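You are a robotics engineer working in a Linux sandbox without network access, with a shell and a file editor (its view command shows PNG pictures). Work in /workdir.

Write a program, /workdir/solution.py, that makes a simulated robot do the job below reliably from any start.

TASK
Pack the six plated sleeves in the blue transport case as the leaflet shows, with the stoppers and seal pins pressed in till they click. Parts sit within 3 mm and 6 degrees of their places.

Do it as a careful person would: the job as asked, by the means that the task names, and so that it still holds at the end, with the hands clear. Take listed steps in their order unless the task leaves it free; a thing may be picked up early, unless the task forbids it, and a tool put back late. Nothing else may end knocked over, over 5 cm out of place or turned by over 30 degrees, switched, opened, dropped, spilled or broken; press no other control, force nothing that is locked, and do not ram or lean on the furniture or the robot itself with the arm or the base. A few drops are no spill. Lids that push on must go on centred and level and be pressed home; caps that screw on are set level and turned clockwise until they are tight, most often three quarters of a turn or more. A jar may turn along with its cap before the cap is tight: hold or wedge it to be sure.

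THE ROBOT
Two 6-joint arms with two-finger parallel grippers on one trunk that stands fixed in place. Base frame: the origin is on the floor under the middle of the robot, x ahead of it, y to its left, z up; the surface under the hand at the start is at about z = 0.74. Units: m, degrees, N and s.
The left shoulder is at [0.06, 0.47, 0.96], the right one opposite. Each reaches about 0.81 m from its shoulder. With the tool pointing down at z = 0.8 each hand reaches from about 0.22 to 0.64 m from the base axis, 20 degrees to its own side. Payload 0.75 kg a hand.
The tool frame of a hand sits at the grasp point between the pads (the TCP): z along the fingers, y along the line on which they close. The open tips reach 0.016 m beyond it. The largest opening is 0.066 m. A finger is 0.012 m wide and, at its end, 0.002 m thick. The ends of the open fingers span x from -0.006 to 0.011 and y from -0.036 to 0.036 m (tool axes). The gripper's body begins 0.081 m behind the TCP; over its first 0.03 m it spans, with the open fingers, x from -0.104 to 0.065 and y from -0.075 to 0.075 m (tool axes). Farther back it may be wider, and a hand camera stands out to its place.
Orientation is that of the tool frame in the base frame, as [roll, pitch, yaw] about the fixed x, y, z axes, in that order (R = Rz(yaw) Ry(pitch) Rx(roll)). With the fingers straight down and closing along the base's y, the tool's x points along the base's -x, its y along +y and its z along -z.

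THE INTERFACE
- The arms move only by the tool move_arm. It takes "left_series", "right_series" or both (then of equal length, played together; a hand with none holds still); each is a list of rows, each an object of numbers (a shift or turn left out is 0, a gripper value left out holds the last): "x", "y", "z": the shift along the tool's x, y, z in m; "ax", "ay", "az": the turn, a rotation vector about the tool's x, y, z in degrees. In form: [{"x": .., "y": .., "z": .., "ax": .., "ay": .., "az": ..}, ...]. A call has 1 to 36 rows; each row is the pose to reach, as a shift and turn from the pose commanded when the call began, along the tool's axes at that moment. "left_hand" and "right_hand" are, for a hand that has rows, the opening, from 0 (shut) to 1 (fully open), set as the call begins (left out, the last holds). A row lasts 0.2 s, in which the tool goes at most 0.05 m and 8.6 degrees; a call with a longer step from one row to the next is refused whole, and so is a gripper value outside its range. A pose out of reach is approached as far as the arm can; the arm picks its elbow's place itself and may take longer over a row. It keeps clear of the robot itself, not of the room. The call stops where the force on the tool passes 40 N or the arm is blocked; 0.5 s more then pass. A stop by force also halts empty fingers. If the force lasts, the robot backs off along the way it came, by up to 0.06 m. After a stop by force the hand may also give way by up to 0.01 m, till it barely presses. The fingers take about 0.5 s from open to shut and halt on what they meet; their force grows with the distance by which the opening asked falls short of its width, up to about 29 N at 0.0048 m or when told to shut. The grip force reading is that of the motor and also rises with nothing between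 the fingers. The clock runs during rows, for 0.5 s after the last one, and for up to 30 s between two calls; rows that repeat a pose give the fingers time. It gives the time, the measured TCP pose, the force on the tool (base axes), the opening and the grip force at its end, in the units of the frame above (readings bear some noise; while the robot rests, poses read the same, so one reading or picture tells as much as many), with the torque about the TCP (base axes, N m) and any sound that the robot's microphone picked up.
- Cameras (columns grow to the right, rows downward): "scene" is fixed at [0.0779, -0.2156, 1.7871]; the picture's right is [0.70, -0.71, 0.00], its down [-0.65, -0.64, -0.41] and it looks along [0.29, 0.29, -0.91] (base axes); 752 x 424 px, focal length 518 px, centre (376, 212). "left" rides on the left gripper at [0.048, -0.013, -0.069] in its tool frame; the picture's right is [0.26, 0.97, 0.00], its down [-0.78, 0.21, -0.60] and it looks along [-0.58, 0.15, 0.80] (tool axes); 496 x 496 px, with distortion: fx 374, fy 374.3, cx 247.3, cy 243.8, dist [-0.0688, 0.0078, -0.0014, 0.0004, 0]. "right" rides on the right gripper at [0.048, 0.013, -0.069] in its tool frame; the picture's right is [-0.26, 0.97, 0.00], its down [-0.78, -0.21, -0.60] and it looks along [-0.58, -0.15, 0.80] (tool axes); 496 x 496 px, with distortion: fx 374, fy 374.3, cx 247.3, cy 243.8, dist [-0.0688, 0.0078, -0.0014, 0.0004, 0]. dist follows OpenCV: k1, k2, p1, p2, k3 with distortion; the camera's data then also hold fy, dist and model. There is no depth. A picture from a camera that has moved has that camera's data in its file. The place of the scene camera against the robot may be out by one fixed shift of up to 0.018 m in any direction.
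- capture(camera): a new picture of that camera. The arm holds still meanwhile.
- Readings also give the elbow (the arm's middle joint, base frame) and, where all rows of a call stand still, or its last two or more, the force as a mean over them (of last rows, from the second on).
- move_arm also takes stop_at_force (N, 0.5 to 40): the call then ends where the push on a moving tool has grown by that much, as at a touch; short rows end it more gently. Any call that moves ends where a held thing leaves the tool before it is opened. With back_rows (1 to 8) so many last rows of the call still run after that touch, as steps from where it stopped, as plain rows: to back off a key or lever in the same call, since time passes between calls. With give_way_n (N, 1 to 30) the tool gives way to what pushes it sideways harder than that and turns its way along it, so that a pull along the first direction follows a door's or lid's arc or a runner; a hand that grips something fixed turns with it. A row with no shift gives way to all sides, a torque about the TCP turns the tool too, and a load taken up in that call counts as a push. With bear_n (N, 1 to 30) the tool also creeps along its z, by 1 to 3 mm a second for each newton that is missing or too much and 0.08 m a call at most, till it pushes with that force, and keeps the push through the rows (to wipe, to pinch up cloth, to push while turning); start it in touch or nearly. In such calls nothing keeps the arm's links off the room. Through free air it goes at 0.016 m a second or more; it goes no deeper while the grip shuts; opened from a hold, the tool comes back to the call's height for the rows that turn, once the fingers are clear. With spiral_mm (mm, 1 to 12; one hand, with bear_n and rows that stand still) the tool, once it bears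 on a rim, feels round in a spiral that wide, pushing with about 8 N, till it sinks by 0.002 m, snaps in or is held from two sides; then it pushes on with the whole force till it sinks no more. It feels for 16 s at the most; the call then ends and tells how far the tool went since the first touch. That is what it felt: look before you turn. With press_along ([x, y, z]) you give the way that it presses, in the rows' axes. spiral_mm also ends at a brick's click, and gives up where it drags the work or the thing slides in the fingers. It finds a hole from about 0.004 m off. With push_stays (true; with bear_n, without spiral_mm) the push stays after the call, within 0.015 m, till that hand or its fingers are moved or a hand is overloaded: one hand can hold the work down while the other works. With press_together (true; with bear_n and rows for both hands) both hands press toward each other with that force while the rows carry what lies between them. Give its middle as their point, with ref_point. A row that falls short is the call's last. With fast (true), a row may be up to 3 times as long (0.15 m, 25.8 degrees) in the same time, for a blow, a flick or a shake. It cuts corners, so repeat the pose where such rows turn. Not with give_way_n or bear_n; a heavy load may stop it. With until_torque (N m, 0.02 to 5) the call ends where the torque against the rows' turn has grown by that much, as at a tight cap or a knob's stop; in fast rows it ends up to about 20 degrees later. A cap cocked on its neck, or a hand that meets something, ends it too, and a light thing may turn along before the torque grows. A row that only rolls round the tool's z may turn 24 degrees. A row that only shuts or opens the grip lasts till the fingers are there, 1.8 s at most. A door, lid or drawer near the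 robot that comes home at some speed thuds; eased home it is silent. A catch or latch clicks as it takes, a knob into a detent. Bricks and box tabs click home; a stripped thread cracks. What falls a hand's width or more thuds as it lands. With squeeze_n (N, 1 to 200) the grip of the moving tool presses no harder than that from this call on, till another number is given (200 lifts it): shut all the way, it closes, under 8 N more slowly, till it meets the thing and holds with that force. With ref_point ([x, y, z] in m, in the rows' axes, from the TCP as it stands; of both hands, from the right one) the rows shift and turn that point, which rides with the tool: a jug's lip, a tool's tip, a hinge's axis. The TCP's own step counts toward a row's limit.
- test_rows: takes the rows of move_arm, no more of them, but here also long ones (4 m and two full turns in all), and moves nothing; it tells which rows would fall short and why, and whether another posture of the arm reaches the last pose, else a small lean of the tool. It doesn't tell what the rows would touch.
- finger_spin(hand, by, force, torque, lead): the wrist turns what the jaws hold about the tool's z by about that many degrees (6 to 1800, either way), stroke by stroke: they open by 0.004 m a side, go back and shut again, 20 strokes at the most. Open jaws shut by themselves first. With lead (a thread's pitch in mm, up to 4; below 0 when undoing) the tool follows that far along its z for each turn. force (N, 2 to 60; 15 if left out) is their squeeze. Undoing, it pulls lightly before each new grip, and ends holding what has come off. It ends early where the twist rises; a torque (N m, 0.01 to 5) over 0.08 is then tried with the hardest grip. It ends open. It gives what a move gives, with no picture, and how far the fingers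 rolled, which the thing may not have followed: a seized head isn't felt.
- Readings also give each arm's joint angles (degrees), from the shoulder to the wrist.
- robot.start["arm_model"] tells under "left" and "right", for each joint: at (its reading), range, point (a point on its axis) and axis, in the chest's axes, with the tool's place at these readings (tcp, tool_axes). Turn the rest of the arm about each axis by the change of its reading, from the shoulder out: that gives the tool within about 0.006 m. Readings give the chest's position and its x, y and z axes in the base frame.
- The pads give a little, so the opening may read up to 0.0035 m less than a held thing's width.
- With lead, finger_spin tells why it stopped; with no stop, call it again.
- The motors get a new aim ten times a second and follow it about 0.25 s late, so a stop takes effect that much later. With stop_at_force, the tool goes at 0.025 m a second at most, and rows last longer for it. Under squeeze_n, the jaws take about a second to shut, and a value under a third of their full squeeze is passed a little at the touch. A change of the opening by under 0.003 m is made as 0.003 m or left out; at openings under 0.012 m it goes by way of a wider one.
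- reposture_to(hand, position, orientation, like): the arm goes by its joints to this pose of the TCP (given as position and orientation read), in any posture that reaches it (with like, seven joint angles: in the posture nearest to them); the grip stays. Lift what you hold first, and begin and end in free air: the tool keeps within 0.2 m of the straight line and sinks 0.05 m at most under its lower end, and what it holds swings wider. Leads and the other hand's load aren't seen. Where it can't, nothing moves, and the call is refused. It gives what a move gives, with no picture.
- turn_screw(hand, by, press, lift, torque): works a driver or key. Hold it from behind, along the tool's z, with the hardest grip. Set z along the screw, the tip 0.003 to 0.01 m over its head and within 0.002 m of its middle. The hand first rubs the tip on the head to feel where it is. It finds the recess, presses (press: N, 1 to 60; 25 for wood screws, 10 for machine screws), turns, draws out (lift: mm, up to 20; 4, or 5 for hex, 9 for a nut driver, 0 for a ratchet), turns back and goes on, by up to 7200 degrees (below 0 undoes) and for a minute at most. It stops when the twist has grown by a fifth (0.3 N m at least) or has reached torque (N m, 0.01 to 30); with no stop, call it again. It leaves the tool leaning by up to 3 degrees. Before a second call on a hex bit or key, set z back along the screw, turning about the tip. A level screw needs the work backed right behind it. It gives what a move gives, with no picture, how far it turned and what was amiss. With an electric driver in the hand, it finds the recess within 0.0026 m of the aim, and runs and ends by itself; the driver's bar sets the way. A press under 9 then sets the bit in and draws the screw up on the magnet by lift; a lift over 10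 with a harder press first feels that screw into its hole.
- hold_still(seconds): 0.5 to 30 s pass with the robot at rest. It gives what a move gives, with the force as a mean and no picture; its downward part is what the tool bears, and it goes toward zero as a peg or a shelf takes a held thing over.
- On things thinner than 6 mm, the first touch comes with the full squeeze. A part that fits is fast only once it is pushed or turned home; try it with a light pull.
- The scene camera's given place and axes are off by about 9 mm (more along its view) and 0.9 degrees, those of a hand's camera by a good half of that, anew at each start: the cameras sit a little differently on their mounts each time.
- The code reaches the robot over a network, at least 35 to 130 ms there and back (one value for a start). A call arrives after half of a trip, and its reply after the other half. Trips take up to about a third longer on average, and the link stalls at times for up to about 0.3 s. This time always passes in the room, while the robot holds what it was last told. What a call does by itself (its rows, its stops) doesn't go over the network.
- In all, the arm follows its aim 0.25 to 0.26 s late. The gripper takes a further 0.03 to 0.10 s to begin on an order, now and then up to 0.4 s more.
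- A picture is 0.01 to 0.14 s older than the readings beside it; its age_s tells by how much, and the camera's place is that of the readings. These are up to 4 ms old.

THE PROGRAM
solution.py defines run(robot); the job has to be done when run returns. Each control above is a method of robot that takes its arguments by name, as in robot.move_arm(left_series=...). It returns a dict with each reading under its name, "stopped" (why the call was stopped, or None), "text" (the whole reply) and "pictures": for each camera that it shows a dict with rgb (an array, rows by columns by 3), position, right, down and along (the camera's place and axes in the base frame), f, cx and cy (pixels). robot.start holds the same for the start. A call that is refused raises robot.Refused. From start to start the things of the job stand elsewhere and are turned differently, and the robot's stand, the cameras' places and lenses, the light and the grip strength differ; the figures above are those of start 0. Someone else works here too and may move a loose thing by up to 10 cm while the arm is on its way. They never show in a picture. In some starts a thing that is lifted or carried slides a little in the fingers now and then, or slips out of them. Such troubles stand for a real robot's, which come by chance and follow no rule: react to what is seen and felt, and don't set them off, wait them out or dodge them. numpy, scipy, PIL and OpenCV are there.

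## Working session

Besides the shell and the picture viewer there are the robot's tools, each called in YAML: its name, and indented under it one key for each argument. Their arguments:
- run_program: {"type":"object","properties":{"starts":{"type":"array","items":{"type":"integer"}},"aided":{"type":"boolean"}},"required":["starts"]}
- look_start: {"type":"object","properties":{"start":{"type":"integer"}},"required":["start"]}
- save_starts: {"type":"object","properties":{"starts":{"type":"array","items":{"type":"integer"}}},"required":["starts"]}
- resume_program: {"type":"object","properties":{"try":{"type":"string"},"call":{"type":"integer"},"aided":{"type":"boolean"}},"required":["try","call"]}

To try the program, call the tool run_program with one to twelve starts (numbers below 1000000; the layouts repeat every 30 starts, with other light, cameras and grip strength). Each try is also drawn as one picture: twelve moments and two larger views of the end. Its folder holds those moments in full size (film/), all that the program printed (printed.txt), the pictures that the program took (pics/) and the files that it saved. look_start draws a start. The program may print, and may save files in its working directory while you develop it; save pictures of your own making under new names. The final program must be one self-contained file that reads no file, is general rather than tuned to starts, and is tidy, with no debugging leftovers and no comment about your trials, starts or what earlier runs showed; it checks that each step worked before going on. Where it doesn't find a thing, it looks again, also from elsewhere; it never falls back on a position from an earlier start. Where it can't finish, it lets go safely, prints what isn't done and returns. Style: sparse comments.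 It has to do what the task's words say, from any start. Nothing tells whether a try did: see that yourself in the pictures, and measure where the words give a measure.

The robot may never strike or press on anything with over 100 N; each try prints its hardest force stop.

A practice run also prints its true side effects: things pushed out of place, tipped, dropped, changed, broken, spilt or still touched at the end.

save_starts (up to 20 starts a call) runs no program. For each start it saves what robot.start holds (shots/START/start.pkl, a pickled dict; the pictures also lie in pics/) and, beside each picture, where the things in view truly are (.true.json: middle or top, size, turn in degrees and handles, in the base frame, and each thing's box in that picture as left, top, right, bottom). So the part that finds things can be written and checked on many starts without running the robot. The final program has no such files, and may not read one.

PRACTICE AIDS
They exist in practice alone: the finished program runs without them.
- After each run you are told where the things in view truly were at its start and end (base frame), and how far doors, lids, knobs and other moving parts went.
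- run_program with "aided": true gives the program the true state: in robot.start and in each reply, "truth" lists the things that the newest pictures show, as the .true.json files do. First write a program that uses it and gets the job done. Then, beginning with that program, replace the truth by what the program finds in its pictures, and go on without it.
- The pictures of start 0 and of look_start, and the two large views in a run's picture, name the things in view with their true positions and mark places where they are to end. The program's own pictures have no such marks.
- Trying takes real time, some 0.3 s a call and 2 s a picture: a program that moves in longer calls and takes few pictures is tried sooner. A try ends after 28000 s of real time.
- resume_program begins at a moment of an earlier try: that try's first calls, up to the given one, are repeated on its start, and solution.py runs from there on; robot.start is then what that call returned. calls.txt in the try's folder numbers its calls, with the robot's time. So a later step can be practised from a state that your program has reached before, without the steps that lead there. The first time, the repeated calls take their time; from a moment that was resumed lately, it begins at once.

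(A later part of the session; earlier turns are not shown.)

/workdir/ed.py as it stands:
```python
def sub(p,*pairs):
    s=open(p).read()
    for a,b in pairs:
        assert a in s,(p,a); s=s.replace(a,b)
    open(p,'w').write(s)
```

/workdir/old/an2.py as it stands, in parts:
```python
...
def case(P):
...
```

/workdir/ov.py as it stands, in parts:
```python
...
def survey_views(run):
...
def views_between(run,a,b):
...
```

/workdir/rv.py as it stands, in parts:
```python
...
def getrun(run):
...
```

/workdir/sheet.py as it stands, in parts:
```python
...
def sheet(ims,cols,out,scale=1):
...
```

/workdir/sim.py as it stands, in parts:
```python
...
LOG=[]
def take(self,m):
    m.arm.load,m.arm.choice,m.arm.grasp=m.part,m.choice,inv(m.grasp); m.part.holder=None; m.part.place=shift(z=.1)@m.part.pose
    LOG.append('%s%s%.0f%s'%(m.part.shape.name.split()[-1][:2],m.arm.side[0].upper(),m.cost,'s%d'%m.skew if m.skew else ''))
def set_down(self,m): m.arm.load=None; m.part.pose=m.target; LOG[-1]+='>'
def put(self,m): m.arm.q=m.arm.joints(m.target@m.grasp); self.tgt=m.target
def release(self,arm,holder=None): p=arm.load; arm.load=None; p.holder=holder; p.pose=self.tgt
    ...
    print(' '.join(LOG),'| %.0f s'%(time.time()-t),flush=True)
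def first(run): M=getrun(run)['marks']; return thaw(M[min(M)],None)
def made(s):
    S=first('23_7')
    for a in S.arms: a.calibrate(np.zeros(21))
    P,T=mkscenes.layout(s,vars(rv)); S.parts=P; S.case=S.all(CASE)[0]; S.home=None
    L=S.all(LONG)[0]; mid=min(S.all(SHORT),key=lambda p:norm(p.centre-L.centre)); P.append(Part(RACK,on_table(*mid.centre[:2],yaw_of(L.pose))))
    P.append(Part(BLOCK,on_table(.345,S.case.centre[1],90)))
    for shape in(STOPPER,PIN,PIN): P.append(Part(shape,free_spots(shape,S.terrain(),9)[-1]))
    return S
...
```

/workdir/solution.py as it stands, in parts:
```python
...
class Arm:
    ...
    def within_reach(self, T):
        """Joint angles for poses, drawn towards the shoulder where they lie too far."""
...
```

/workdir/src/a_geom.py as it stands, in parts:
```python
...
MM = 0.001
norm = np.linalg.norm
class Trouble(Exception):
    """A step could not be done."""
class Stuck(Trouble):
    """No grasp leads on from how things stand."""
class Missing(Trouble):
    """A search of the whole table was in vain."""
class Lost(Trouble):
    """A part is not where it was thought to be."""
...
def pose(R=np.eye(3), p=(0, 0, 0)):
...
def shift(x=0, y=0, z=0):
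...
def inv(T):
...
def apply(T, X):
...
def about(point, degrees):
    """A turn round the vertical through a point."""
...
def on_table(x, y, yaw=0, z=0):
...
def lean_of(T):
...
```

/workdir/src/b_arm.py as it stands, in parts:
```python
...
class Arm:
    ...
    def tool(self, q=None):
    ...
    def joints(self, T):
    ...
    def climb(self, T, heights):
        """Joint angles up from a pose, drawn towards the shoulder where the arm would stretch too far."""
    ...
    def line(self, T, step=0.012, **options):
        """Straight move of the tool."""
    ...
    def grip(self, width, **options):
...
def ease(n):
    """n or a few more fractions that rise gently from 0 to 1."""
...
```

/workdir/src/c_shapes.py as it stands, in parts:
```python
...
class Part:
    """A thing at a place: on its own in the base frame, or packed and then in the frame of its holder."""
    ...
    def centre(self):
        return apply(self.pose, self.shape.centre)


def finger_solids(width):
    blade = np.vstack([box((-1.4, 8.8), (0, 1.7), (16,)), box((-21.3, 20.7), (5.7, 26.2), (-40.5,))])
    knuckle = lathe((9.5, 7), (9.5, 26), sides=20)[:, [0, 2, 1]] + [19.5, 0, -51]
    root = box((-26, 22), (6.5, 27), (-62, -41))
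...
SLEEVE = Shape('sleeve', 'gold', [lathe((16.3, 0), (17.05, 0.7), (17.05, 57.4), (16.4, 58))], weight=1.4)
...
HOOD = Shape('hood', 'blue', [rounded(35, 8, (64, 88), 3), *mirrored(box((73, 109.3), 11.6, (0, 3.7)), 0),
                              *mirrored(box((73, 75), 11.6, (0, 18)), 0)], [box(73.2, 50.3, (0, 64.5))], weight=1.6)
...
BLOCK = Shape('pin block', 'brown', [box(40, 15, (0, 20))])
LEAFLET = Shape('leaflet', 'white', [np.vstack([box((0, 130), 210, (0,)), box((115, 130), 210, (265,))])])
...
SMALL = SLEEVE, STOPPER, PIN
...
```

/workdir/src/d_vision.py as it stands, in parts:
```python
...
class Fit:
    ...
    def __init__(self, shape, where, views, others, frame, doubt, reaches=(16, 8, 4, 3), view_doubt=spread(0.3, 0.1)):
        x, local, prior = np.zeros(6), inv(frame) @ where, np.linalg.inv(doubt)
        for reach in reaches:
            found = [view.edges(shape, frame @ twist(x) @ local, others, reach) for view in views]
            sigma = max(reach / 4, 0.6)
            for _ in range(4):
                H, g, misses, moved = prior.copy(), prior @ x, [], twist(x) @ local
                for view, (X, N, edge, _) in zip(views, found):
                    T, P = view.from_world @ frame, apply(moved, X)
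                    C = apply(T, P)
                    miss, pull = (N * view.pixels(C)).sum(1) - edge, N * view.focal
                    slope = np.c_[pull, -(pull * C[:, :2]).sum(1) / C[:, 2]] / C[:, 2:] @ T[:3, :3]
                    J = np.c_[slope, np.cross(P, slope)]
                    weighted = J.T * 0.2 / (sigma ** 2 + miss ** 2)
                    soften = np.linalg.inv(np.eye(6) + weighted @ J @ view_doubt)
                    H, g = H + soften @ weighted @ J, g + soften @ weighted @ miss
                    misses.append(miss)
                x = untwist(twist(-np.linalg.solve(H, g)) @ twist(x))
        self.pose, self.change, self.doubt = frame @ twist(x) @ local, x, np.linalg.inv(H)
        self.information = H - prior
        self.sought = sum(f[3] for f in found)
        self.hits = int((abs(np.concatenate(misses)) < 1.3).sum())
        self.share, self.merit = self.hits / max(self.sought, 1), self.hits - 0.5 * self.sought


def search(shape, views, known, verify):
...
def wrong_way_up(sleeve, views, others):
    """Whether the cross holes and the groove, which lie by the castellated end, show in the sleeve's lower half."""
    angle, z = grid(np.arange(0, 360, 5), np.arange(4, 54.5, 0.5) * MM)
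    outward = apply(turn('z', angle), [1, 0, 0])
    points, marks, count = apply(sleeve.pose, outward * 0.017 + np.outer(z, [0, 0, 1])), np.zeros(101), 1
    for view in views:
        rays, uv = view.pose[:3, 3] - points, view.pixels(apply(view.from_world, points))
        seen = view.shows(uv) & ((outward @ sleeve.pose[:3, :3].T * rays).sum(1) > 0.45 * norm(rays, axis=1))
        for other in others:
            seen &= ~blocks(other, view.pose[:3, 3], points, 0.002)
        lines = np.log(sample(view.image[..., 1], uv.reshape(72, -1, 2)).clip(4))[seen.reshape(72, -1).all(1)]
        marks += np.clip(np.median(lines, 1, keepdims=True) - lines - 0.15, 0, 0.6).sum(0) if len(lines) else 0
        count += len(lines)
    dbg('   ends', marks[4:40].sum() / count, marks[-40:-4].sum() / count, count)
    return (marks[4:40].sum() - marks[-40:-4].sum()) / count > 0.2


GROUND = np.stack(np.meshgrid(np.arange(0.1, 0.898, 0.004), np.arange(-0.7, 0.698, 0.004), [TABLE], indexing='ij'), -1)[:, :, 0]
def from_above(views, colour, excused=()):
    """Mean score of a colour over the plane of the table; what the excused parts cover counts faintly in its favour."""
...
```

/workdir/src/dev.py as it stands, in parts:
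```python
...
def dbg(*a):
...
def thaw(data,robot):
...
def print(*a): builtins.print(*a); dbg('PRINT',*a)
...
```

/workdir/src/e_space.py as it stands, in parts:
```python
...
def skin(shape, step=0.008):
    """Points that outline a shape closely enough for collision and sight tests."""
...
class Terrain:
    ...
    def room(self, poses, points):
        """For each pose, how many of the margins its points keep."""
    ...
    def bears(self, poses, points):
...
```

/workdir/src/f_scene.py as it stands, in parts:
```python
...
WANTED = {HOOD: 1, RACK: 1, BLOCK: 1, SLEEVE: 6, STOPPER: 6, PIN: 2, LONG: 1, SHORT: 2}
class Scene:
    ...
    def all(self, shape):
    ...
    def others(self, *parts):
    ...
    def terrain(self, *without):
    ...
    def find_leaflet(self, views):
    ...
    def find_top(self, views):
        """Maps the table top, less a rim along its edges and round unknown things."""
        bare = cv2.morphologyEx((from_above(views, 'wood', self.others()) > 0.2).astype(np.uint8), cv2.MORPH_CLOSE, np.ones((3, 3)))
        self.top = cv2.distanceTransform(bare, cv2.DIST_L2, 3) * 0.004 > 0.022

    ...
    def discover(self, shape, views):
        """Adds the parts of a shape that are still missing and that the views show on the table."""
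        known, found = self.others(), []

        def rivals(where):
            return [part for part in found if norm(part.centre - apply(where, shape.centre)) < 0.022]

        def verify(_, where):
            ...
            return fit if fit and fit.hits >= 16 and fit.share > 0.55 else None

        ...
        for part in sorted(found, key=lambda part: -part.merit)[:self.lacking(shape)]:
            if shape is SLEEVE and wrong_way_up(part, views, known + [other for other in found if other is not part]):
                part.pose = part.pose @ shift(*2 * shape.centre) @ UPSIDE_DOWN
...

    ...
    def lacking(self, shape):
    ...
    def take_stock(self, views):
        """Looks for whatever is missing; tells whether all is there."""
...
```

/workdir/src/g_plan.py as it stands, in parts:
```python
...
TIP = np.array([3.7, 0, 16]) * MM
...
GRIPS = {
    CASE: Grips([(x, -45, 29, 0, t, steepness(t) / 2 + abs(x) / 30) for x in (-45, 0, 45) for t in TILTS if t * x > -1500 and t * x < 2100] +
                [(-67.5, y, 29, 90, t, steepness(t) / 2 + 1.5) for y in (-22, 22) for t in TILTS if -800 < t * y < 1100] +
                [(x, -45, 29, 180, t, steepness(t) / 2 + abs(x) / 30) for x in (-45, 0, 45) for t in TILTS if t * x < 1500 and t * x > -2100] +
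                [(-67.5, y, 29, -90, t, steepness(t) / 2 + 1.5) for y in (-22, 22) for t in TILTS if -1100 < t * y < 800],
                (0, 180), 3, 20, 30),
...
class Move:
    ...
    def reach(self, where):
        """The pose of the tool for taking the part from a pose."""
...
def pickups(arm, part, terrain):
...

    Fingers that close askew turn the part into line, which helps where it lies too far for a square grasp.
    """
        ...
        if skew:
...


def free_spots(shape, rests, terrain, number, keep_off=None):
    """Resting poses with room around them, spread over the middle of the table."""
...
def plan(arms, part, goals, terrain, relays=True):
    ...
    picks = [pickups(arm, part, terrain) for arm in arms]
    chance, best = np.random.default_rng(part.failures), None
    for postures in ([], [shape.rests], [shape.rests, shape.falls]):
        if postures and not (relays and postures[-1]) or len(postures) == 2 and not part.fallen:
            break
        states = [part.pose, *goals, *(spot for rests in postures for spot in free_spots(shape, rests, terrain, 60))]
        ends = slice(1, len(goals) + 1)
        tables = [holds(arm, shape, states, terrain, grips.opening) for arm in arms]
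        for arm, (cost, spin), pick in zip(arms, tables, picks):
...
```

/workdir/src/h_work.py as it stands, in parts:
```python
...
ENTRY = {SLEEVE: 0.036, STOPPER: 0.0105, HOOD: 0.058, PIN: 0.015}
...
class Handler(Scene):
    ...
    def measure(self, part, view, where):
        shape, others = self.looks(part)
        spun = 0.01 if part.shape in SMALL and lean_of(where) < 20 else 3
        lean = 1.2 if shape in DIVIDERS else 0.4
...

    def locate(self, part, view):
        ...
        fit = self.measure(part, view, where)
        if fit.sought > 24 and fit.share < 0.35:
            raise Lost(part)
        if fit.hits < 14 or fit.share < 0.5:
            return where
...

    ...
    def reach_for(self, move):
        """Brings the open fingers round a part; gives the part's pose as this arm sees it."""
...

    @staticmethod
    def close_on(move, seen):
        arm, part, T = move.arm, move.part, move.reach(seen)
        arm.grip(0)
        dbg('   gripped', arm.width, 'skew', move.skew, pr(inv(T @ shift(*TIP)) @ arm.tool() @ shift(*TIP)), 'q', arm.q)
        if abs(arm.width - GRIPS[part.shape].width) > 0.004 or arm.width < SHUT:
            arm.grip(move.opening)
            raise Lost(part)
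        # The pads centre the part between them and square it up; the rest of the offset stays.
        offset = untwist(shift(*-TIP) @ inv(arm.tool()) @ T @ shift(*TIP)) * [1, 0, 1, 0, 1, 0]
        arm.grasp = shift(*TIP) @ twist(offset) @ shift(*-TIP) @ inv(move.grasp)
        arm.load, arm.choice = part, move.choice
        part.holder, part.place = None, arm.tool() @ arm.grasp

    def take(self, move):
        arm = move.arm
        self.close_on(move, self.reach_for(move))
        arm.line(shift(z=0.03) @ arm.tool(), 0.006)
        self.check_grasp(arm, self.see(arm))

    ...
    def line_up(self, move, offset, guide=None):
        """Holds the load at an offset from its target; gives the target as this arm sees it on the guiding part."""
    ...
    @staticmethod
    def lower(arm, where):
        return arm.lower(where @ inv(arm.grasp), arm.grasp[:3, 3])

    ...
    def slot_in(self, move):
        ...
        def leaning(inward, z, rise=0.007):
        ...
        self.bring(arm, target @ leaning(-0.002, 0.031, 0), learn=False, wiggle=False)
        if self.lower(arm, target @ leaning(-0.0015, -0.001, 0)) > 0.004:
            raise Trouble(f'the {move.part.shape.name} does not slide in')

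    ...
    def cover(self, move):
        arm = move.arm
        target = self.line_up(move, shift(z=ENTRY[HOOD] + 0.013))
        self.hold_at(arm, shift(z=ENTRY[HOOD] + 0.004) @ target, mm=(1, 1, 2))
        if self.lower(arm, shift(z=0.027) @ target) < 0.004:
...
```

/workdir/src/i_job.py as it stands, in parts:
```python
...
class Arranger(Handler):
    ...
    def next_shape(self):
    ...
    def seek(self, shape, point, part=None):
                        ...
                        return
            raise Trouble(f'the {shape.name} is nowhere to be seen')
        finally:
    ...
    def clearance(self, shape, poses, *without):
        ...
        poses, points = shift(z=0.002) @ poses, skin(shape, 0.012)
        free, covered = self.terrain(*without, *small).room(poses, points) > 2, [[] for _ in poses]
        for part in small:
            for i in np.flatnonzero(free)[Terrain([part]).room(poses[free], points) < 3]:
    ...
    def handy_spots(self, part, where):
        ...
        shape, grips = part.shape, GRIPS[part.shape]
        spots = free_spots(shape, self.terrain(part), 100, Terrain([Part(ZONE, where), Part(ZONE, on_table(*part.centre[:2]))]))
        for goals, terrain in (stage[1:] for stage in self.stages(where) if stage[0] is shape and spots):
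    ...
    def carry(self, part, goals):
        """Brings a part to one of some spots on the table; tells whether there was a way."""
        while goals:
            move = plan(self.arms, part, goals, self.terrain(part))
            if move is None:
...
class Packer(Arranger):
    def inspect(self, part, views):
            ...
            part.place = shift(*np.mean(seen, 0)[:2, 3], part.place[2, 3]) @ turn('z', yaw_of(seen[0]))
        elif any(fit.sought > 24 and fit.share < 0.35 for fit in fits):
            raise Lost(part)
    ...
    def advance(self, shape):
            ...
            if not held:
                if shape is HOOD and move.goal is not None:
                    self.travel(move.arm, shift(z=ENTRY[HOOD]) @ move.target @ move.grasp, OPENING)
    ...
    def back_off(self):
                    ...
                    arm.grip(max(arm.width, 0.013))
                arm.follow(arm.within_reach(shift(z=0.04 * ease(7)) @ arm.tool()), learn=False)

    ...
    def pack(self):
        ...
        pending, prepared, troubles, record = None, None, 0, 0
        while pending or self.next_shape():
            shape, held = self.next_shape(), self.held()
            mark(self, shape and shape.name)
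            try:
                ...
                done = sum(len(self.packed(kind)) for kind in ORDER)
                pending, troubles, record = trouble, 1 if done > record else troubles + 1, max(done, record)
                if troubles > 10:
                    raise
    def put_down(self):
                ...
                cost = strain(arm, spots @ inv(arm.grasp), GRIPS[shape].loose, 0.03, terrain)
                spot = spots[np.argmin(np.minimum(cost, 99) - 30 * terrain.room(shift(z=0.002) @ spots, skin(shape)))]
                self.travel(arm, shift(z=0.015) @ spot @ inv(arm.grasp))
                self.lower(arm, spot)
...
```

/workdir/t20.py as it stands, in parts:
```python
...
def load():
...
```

```bash
cd /workdir && python3 - <<'E'
from ed import sub
sub('src/g_plan.py',
('''    chance, best = np.random.default_rng(part.failures), None
    for postures in ([], [shape.rests], [shape.rests, shape.falls]):
        if postures and not (relays and postures[-1]) or len(postures) == 2 and not part.fallen:
            break
        states = [part.pose, *goals, *(spot for rests in postures for spot in free_spots(shape, rests, terrain, 60))]
        ends = slice(1, len(goals) + 1)
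''','''    chance, best = np.random.default_rng(part.failures), None
    states, ends = [part.pose, *goals], slice(1, len(goals) + 1)
    for rests in [[], *filter(None, (shape.rests, part.fallen and shape.falls) if relays else ())]:
        states += free_spots(shape, rests, terrain, 60) if rests else []
'''),
('''    Fingers that close askew turn the part into line, which helps where it lies too far for a square grasp.''',
 '''    Fingers that first close askew turn the part into line, which helps where no square grasp is in reach.'''))
sub('src/c_shapes.py',
('''        return apply(self.pose, self.shape.centre)
''','''        return apply(self.pose, self.shape.centre)

    @property
    def fallen(self):
        return all(abs(lean_of(self.pose) - lean_of(rest)) > 30 for rest in self.shape.rests[:1])
'''))
sub('src/h_work.py',
('spun = 0.01 if part.shape in SMALL and lean_of(where) < 20 else 3','spun = 0.01 if part.shape in SMALL and abs(where[2, 2]) > 0.9 else 3'),
('''        if fit.sought > 24 and fit.share < 0.35:
            raise Lost(part)
        if fit.hits''','''        if fit.absent:
            raise Lost(part)
        if fit.hits'''),
('''        arm, part, T = move.arm, move.part, move.reach(seen)
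        arm.grip(0)
        dbg('   gripped', arm.width, 'skew', move.skew, ''','''        arm, part, T = move.arm, move.part, seen @ move.grasp
        arm.grip(0)
        dbg('   gripped', arm.width, '''),
('''    def take(self, move):
        arm = move.arm
        self.close_on(move, self.reach_for(move))
''','''    @staticmethod
    def square_up(move, seen):
        """Shuts the fingers askew on a part and lets go again; one that wedges instead of turning is lifted as it is."""
        arm, part = move.arm, move.part
        arm.grip(0)
        dbg('   squared', arm.width, 'skew', move.skew, 'q', arm.q)
        if arm.width > GRIPS[part.shape].width + 0.002:
            arm.load, arm.grasp = part, inv(arm.tool()) @ seen
            raise Stuck(f'the {part.shape.name} sits askew in the hand')
        part.pose = about(apply(part.pose @ move.grasp, TIP), move.skew) @ part.pose
        arm.grip(GRIPS[part.shape].opening)
        arm.line(shift(z=0.035) @ arm.tool(), 0.006, learn=False)

    def take(self, move):
        arm, seen = move.arm, self.reach_for(move)
        if move.skew:
            return self.square_up(move, seen)
        self.close_on(move, seen)
'''),
('''    def lower(arm, where):
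        return arm.lower(where @ inv(arm.grasp), arm.grasp[:3, 3])''','''    def lower(arm, where, **options):
        return arm.lower(where @ inv(arm.grasp), arm.grasp[:3, 3], **options)'''),
('''        if self.lower(arm, target @ leaning(-0.0015, -0.001, 0)) > 0.004:
''','''        left = self.lower(arm, target @ leaning(-0.0015, -0.001, 0))
        # Once between its guides, a divider that binds is pushed on; pulled back, it would lift the case.
        if 0.004 < left < 0.03:
            left = self.lower(arm, target @ shift(z=-0.001), force=16)
        if left > 0.004:
'''),
('''        target = self.line_up(move, shift(z=ENTRY[HOOD] + 0.013))
''','''        target = self.line_up(move, shift(z=ENTRY[HOOD] + 0.013)) @ shift((0, 0, 2, -2, 3.5, -3.5)[move.part.failures % 6] * MM)
'''))
sub('src/d_vision.py',
('''self.hits - 0.5 * self.sought
''','''self.hits - 0.5 * self.sought
        self.absent = self.sought > 24 and self.share < (0.25 if shape is SLEEVE else 0.35)
'''))
sub('src/i_job.py',
('any(fit.sought > 24 and fit.share < 0.35 for fit in fits)','any(fit.absent for fit in fits)'),
("raise Trouble(f'the {shape.name} is nowhere to be seen')","raise Missing(f'the {shape.name} is nowhere to be seen')"),
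('''        free, covered = self.terrain(*without, *small).room(poses, points) > 2, [[] for _ in poses]
''','''        terrain, covered = self.terrain(*without, *small), [[] for _ in poses]
        free = (terrain.room(poses, points) > 2) & terrain.bears(poses, points)
'''),
('spots = free_spots(shape, self.terrain(part)','spots = free_spots(shape, shape.rests, self.terrain(part)'),
('arm.within_reach(shift(z=0.04 * ease(7)) @ arm.tool())','arm.climb(arm.tool(), 0.04 * ease(7))'),
('''                pending, troubles, record = trouble, 1 if done > record else troubles + 1, max(done, record)
                if troubles > 10:''','''                troubles = troubles * (done <= record) + (4 if isinstance(trouble, Missing) else 1)
                pending, record = trouble, max(done, record)
                if troubles > 11:'''),
('''                spot = spots[np.argmin(np.minimum(cost, 99) - 30 * terrain.room(shift(z=0.002) @ spots, skin(shape)))]
''','''                room = terrain.room(shift(z=0.002) @ spots, skin(shape)) * terrain.bears(spots, skin(shape))
                spot = spots[np.argmin(np.minimum(cost, 99) - 30 * room)]
'''))
sub('sim.py',('free_spots(shape,S.terrain(),9)','free_spots(shape,shape.rests,S.terrain(),9)'))
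E
sed -n '/^    def put_down/,/^    def finish/p' src/i_job.py
```

```text
    def put_down(self):
        """Sets whatever is held on a free spot, just as it hangs."""
        for arm in self.arms:
            if arm.load:
                shape, hanging, terrain = arm.load.shape, arm.tool() @ arm.grasp, self.terrain()
                x, y, yaw = grid(np.arange(0.28, 0.6, 0.02), np.arange(-0.5, 0.51, 0.02), (-30, 0, 30))
                spots = on_table(x, y, yaw) @ resting(shape, pose(hanging[:3, :3]))[0]
                cost = strain(arm, spots @ inv(arm.grasp), GRIPS[shape].loose, 0.03, terrain)
                room = terrain.room(shift(z=0.002) @ spots, skin(shape)) * terrain.bears(spots, skin(shape))
                spot = spots[np.argmin(np.minimum(cost, 99) - 30 * room)]
                self.travel(arm, shift(z=0.015) @ spot @ inv(arm.grasp))
                self.lower(arm, spot)
                self.release(arm)

    def finish(self):
```

```bash
cd /workdir && python3 - <<'E'
from ed import sub
sub('src/h_work.py',('arm.load, arm.grasp = part, inv(arm.tool()) @ seen','arm.load, arm.choice, arm.grasp = part, move.choice, inv(arm.tool()) @ seen'))
sub('src/i_job.py',('''        while goals:
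            move = plan''','''        for _ in range(10 if goals else 0):
            move = plan'''),
('''        while pending or self.next_shape():
            shape, held = self.next_shape(), self.held()
''','''        for _ in range(250):
            shape, held = self.next_shape(), self.held()
            if not pending and not shape:
                return
'''),
('if shape is HOOD and move.goal is not None:','if shape is HOOD and move.goal is not None and not move.skew:'))
E
cat > t2.py <<'E'
from ov import *
import rv,time,pickle
ims=[]; tops={}
for run in sys.argv[1:]:
    S,V,_=survey_views(run); old=[p for p in S.parts if p.shape in WANTED]; t=time.time()
    leaf=S.all(LEAFLET)[0]; S.parts=[S.case]+S.find_leaflet(V); print(run,'leaflet',(S.parts[1].pose-leaf.pose)[:2,3],end=' ')
    L=[]; rv.dbg=lambda *a:L.append(a)
    print(S.take_stock(V),'%.1fs'%(time.time()-t),'ends',[('%.2f/%.2f'%a[1:3]) for a in L if 'ends' in a[0]])
    for p in S.parts[2:]:
        o=min((o for o in old if o.shape is p.shape),key=lambda o:norm(o.centre-p.centre))
        if norm(o.centre-p.centre)>.003 or abs(lean_of(o.pose)-lean_of(p.pose))>5: print('   ',p.shape.name,p.centre,lean_of(p.pose),'was',o.centre)
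    S.find_top(V); tops[run]=S.top
    a=cv2.cvtColor((S.top[::-1,::-1]*255).astype(np.uint8),cv2.COLOR_GRAY2BGR); cv2.putText(a,run,(5,20),0,.6,(0,160,0),2); ims.append(a)
    print('   top x from %.3f, y from %.3f'%(GROUND[S.top][:,0].min(),GROUND[S.top][:,1].min()))
sheet(ims,4,'v/a.png',1); pickle.dump(tops,open('tops.pkl','wb'))
E
python3 t2.py 23_2 23_4 23_5 23_7 23_11 24_6 24_9 24_10 24_12 24_16 24_26 24_28
```

```text
23_2 leaflet [0. 0.] True 11.4s ends ['0.23/0.87', '0.49/1.12', '0.31/1.10', '0.16/1.18', '0.57/1.16', '0.74/1.24']
   top x from 0.256, y from -0.384
23_4 leaflet [0. 0.] True 12.7s ends ['0.34/1.01', '0.02/1.05', '0.45/0.66', '0.10/1.10', '0.16/0.55', '0.47/0.57']
   top x from 0.256, y from -0.488
23_5 leaflet [0. 0.] True 12.7s ends ['0.20/0.90', '0.31/0.78', '0.14/1.11', '0.25/0.85', '0.19/1.26', '0.56/1.16']
   top x from 0.264, y from -0.440
23_7 leaflet [0. 0.] True 14.0s ends ['0.19/0.86', '0.54/0.22', '0.22/0.70', '0.34/0.51', '0.58/0.26', '0.65/0.50']
    sleeve [0.47 0.35 0.77] 179.97385341408415 was [0.47 0.35 0.77]
    sleeve [0.41 0.29 0.77] 179.96216236814044 was [0.41 0.29 0.77]
   top x from 0.252, y from -0.340
23_11 leaflet [0. 0.] True 15.0s ends ['0.10/0.55', '0.33/1.11', '0.10/1.58', '0.22/0.84', '0.16/1.66', '0.31/1.02']
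   top x from 0.256, y from -0.488
24_6 leaflet [0. 0.] True 14.7s ends ['0.09/0.84', '0.16/0.94', '0.01/0.78', '0.00/1.32', '0.39/0.98', '0.20/0.57']
   top x from 0.284, y from -0.492
24_9 leaflet [0. 0.] True 12.5s ends ['0.25/1.34', '0.42/0.37', '0.97/1.02', '0.79/0.95', '0.00/0.00', '0.00/4.00']
   top x from 0.232, y from -0.388
24_10 leaflet [0. 0.] True 12.3s ends ['0.17/0.69', '0.13/0.94', '0.50/1.52', '0.05/0.75', '0.77/1.10', '0.60/0.85']
   top x from 0.304, y from -0.392
24_12 leaflet [0. 0.] True 12.8s ends ['0.14/0.54', '0.01/1.17', '0.15/1.20', '0.62/1.06', '0.19/0.86', '0.31/0.29']
   top x from 0.260, y from -0.348
24_16 leaflet [0. 0.] True 14.1s ends ['0.03/0.70', '0.13/0.67', '0.06/0.66', '0.25/0.17', '0.38/0.51', '0.26/0.40']
   top x from 0.288, y from -0.340
24_26 leaflet [0. 0.] True 13.3s ends ['0.06/1.07', '0.00/1.39', '0.18/0.50', '0.06/0.62', '0.34/0.88', '0.00/0.81']
   top x from 0.248, y from -0.344
24_28 leaflet [0. 0.] True 11.7s ends ['0.19/1.30', '0.36/0.97', '0.11/1.39', '0.13/1.20', '0.12/0.98', '0.05/1.17']
   top x from 0.260, y from -0.700
```

View /workdir/v/a.png

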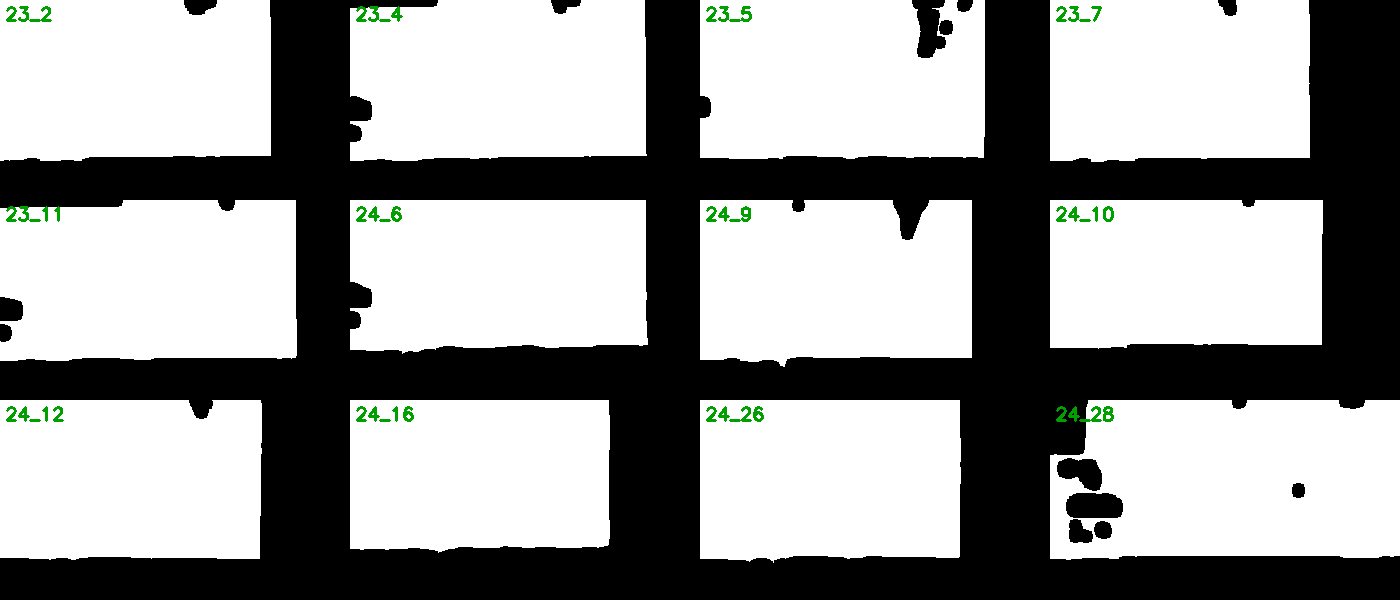

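```bash
cd /workdir && cat > t3.py <<'E'
from ov import *
ims=[]
np.set_printoptions(linewidth=250,precision=1)
for run in sys.argv[1:]:
    S,V,_=survey_views(run); m=from_above(V,'wood',S.others())
    p=m[:,100:275]; i=np.argmax(np.median(p,1)>.5)
    print(run,'x %.3f'%GROUND[i,0,0],np.median(p,1)[i-6:i+4],np.percentile(p,98,1)[i-8:i+2],'inside min',np.percentile(m[i+4:130,110:275],[.1,1]))
    a=cv2.cvtColor((m[::-1,::-1]*127+128).astype(np.uint8),cv2.COLOR_GRAY2BGR); cv2.putText(a,run,(5,20),0,.6,(0,160,0),2); ims.append(a)
sheet(ims,4,'v/a.png',1)
E
python3 t3.py 23_2 23_4 23_5 23_7 23_11 24_6 24_9 24_10 24_12 24_16 24_26 24_28
```

```text
23_2 x 0.252 [-0.6 -0.6 -0.6 -0.7 -0.5 -0.3  0.8  1.   1.   1. ] [0.1 0.1 0.1 0.1 0.4 0.7 0.2 0.6 1.  1. ] inside min [0.2 0.9]
23_4 x 0.252 [-0.6 -0.6 -0.6 -0.6 -0.4  0.   1.   1.   1.   1. ] [-0.   0.   0.  -0.   0.3  0.2  0.4  1.   1.   1. ] inside min [-0.1  0.8]
23_5 x 0.252 [-0.6 -0.6 -0.6 -0.5 -0.2 -0.   0.6  1.   1.   1. ] [-0.1 -0.  -0.1  0.  -0.   0.   0.4  0.6  1.   1. ] inside min [0.5 1. ]
23_7 x 0.248 [-0.5 -0.5 -0.5 -0.5 -0.3 -0.3  1.   1.   1.   1. ] [-0.1 -0.1 -0.1  0.   0.1  0.3  0.6  0.4  1.   1. ] inside min [0.  0.9]
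23_11 x 0.248 [-0.6 -0.6 -0.7 -0.6 -0.3 -0.   1.   1.   1.   1. ] [-0.1 -0.1 -0.1 -0.2 -0.2 -0.   0.5  0.7  1.   1. ] inside min [0.6 1. ]
24_6 x 0.296 [-0.4 -0.4 -0.5 -0.4  0.1  0.4  0.5  1.   1.   1. ] [0.3 0.3 0.2 0.2 0.4 0.5 0.5 0.9 1.  1. ] inside min [0.3 1. ]
24_9 x 0.252 [-0.5 -0.5 -0.5 -0.6 -0.5  0.5  1.   1.   1.   1. ] [0.4 0.4 0.4 0.6 0.9 0.8 0.3 0.9 1.  1. ] inside min [-0.3  0.8]
24_10 x 0.304 [-0.7 -0.8 -0.7 -0.3 -0.2  0.1  1.   1.   1.   1. ] [0.2 0.2 0.2 0.2 0.2 0.3 0.2 0.7 1.  1. ] inside min [-0.2  0.9]
24_12 x 0.248 [-0.4 -0.4 -0.4 -0.3 -0.2 -0.   0.9  1.   1.   1. ] [0.1 0.1 0.2 0.2 0.2 0.2 0.2 0.9 1.  1. ] inside min [0.5 1. ]
24_16 x 0.292 [-0.3 -0.3 -0.3 -0.3 -0.2  0.2  0.6  0.7  1.   1. ] [0.1 0.1 0.2 0.2 0.2 0.3 0.6 0.7 0.9 1. ] inside min [0.6 1. ]
24_26 x 0.252 [-0.3 -0.3 -0.3 -0.3 -0.1 -0.1  0.8  1.   1.   1. ] [0.4 0.3 0.3 0.2 0.1 0.1 0.4 0.6 1.  1. ] inside min [0.3 1. ]
24_28 x 0.256 [-0.7 -0.7 -0.7 -0.6 -0.4 -0.3  1.   1.   1.   1. ] [-0.2 -0.3 -0.2 -0.1  0.   0.2 -0.2  0.2  1.   1. ] inside min [0.6 1. ]
```

```bash
cd /workdir && python3 - <<'E'
from ed import sub
sub('src/f_scene.py',("""cv2.morphologyEx((from_above(views, 'wood', self.others()) > 0.2).astype(np.uint8), cv2.MORPH_CLOSE, np.ones((3, 3)))""",
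"""cv2.medianBlur((from_above(views, 'wood', self.others()) > 0.8).astype(np.uint8), 9)"""),
("if shape is SLEEVE and wrong_way_up(","if shape is SLEEVE and part.fallen and wrong_way_up("))
sub('src/d_vision.py',("    return (marks[4:40].sum() - marks[-40:-4].sum()) / count > 0.2\n","    return marks[4:40].sum() > marks[-40:-4].sum()\n"))
E
cat > t4.py <<'E'
from ov import *
import rv,time,pickle
ims=[]; tops={}
for run in sys.argv[1:]:
    S,V,_=survey_views(run)
    S.find_top(V); tops[run]=S.top
    a=cv2.cvtColor((S.top[::-1,::-1]*255).astype(np.uint8),cv2.COLOR_GRAY2BGR); cv2.putText(a,run,(5,20),0,.6,(0,160,0),2); ims.append(a)
    print(run,'top x from %.3f, y from %.3f'%(GROUND[S.top][:,0].min(),GROUND[S.top][:,1].min()))
sheet(ims,4,'v/a.png',1); pickle.dump(tops,open('tops.pkl','wb'))
E
python3 t4.py 23_2 23_4 23_5 23_7 23_11 24_6 24_9 24_10 24_12 24_16 24_26 24_28
python3 - <<'E'
from ov import *
import rv,time
S,V=views_between('24_28',456,556)
print(len(V),[v.n for v in V],S.lacking(SLEEVE))
S.parts=[p for p in S.parts if not(p.shape is SLEEVE and p.centre[2]>.8)]
base=list(S.parts); print(S.lacking(SLEEVE))
for W in (V[:3],V[:1],V[1:2],V[2:3],V[3:17],V[17:31],V[31:]):
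    S.parts=list(base); t=time.time(); S.discover(SLEEVE,W); print([(p.centre*1e3,lean_of(p.pose),p.pose[:3,2],p.merit) for p in S.parts[len(base):]],'%.1f'%(time.time()-t))
E
```

```text
23_2 top x from 0.256, y from -0.384
23_4 top x from 0.256, y from -0.484
23_5 top x from 0.264, y from -0.440
23_7 top x from 0.256, y from -0.340
23_11 top x from 0.256, y from -0.484
24_6 top x from 0.304, y from -0.484
24_9 top x from 0.256, y from -0.388
24_10 top x from 0.316, y from -0.388
24_12 top x from 0.264, y from -0.344
24_16 top x from 0.312, y from -0.336
24_26 top x from 0.260, y from -0.340
24_28 top x from 0.264, y from -0.700
45 [460, 462, 465, 469, 471, 473, 475, 477, 479, 481, 484, 486, 488, 490, 492, 494, 496, 499, 501, 503, 505, 507, 509, 511, 514, 516, 518, 520, 522, 524, 526, 529, 531, 533, 535, 537, 539, 541, 544, 546, 548, 550, 552, 554, 556] 0
1
   ends 0.0 2.7946713206483356 67
[(array([371.38, -74.24, 756.81]), np.float64(89.9916552957702), array([0.85, 0.53, 0.  ]), 48.5)] 0.3
   ends 2.6487658508121967 0.0 24
[(array([370.86, -74.72, 756.85]), np.float64(90.0009226151947), array([ 0.84,  0.54, -0.  ]), 14.0)] 0.1
   ends 2.1874387338757515 0.0 20
[(array([371.35, -74.2 , 756.96]), np.float64(90.00599555310093), array([ 0.85,  0.53, -0.  ]), 21.5)] 0.1
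   ends 0.0 3.180238972902298 25
[(array([371.87, -73.84, 756.89]), np.float64(90.01516160491676), array([ 0.85,  0.53, -0.  ]), 25.0)] 0.1
   ends 0.0 2.066112087590851 137
[(array([371.28, -74.08, 757.12]), np.float64(89.98897751453424), array([0.85, 0.53, 0.  ]), 90.5)] 1.6
   ends 1.8668199530802667 0.0 64
[(array([370.69, -74.35, 757.06]), np.float64(90.00490651543898), array([ 0.85,  0.53, -0.  ]), 87.5)] 1.9
   ends 1.625191253210817 0.0 84
[(array([371.18, -74.05, 757.07]), np.float64(90.02928036348177), array([ 0.85,  0.52, -0.  ]), 81.5)] 1.7
```

```bash
cd /workdir && python3 - <<'E'
from ed import sub
sub('src/f_scene.py',("* 0.004 > 0.022","* 0.004 > 0.026"))
sub('sim.py',("def take(self,m):\n","def take(self,m):\n    q=m.arm.joints(m.reach(m.part.pose))\n    if q[2]<46: LOG.append('[q3=%.0f]'%q[2])\n    if m.skew: m.part.pose=about(apply(m.part.pose@m.grasp,TIP),m.skew)@m.part.pose; LOG.append('skew%d'%m.skew); return\n"),
("def first(run): M=getrun(run)['marks']; return thaw(M[min(M)],None)","TOPS=pickle.load(open('tops.pkl','rb'))\ndef first(run):\n    M=getrun(run)['marks']; S=thaw(M[min(M)],None)\n    if run in TOPS: S.top=TOPS[run]\n    return S"),
("    P.append(Part(BLOCK,on_table(.345,S.case.centre[1],90)))\n","    far=min(p.centre[0] for p in P)>.335; S.top=(GROUND[...,0]>(.326 if far else .276))&(GROUND[...,1]>S.case.centre[1]-.41)\n    P.append(Part(BLOCK,on_table(.4 if far else .345,S.case.centre[1],90)))\n"))
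E
python3 t4.py 23_2 23_4 23_5 23_7 23_11 24_6 24_9 24_10 24_12 24_16 24_26 24_28 >/dev/null; nproc; free -g | head -2
echo 23_2 23_4 23_5 23_7 23_11 24_6 24_9 24_10 24_12 24_16 24_26 24_28 | OMP_NUM_THREADS=1 OPENBLAS_NUM_THREADS=1 xargs -n 3 -P 4 python3 sim.py
```

```text
2
               total        used        free      shared  buff/cache   available
Mem:               3           0           2           0           0           3
24_9: diL6 diL4 diL5 slL4 slL4 slL4 slL4 slL5 slL5 stL4 stL4 stL5 stL5 stR6 stL7 skew21 hoR9 piL9 piL13> piR7 | 9 s
23_7: diL6 diL5 diL5 slL4 slL4 slL4 slL4 slL6 slL6 stL4 stL4 stR6 stR7 stR8> stL4 [q3=41] stL10 skew14 hoR10 piR7 skew14 piL7 | 16 s
24_16: stR4> caL7> diL8 diL6 diL9 slL4 slR4 slL5 slL6 slL8> slR4 slL8> slR5 stR4 stR4 stL4 stL5 stR5 stL6 skew-28 hoR7 piL7 piL14> piR9 | 29 s
23_2: caL4> diL5 diL4 diL5 slL4 slL4 slL4 slL4 slL4 slL5 stL4 stR5 stL6 stR6 stR9 stL9 hoR10> hoL5 piL15> piR9 piL27> piR15> piL9 | 34 s
23_11: diL7 diL6 diL7 slL4 slR4 slL4 slL5 slL7 slL8 stR4 stR4 stL5 stR5 stR6 stL13 hoR5 piR6 piL13> piL7 | 32 s
24_10: DRAG diL9 diL6 diL7 slL4 slL4 slL5 slL5 slL7 slL8 stL5 stR7 stL7 stR8> stL4 stR8> stL5 [q3=45] stL9 skew-35 hoR8> skew-35 piR8> hoL9 piR8 piL12> piL7 | 52 s
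23_4: skew14 piR8> caR5> diL6 diL5 diL6 slL4 slL4 slL4 slL5 slL6 slL7 stL4 stR4 stR4 stR5 stR6 stR6 hoR5 piR6 piR17> piL10 | 32 s
24_6: DRAG caR7> diL11 diL5 diL6 slL4 slL5 slL5 slR5 slL7 slR12 stL5 stR5 stR6 stL6 stR7 stR8 hoR8 piR6 piL15> piL6 | 35 s
23_5: caR6> diL8 diL5 diL5 slL4 slL4 slL4 slL4 slL5 slL7 stL4 stR5 stR5 stR6 stR6 stR8 hoR6 piR6 piR15> piL9 | 25 s
24_12: caL4> [q3=45] skew14 [q3=45] piL12> diL4 diL5 diL5 slL4 slL4 slL4 slL4 slL5 slL8 stL4 stL4 stL5 stR7 [q3=45] stL7 stR8> stL4 hoR13> hoL8 piL9 [q3=37] piL20> piR10 | 30 s
24_26: diL5 diL4 diL5 slL4 slL4 slL4 slL4 slL5 slL5 hoR10> hoL6> [q3=45] stR9> stL4 stL4 stL4 stL5 stL6 [q3=44] stR11 hoL5 piR7 piR13> piL7 | 95 s
24_28: DRAG FAIL there is no way to pack the long divider | 94 s
```

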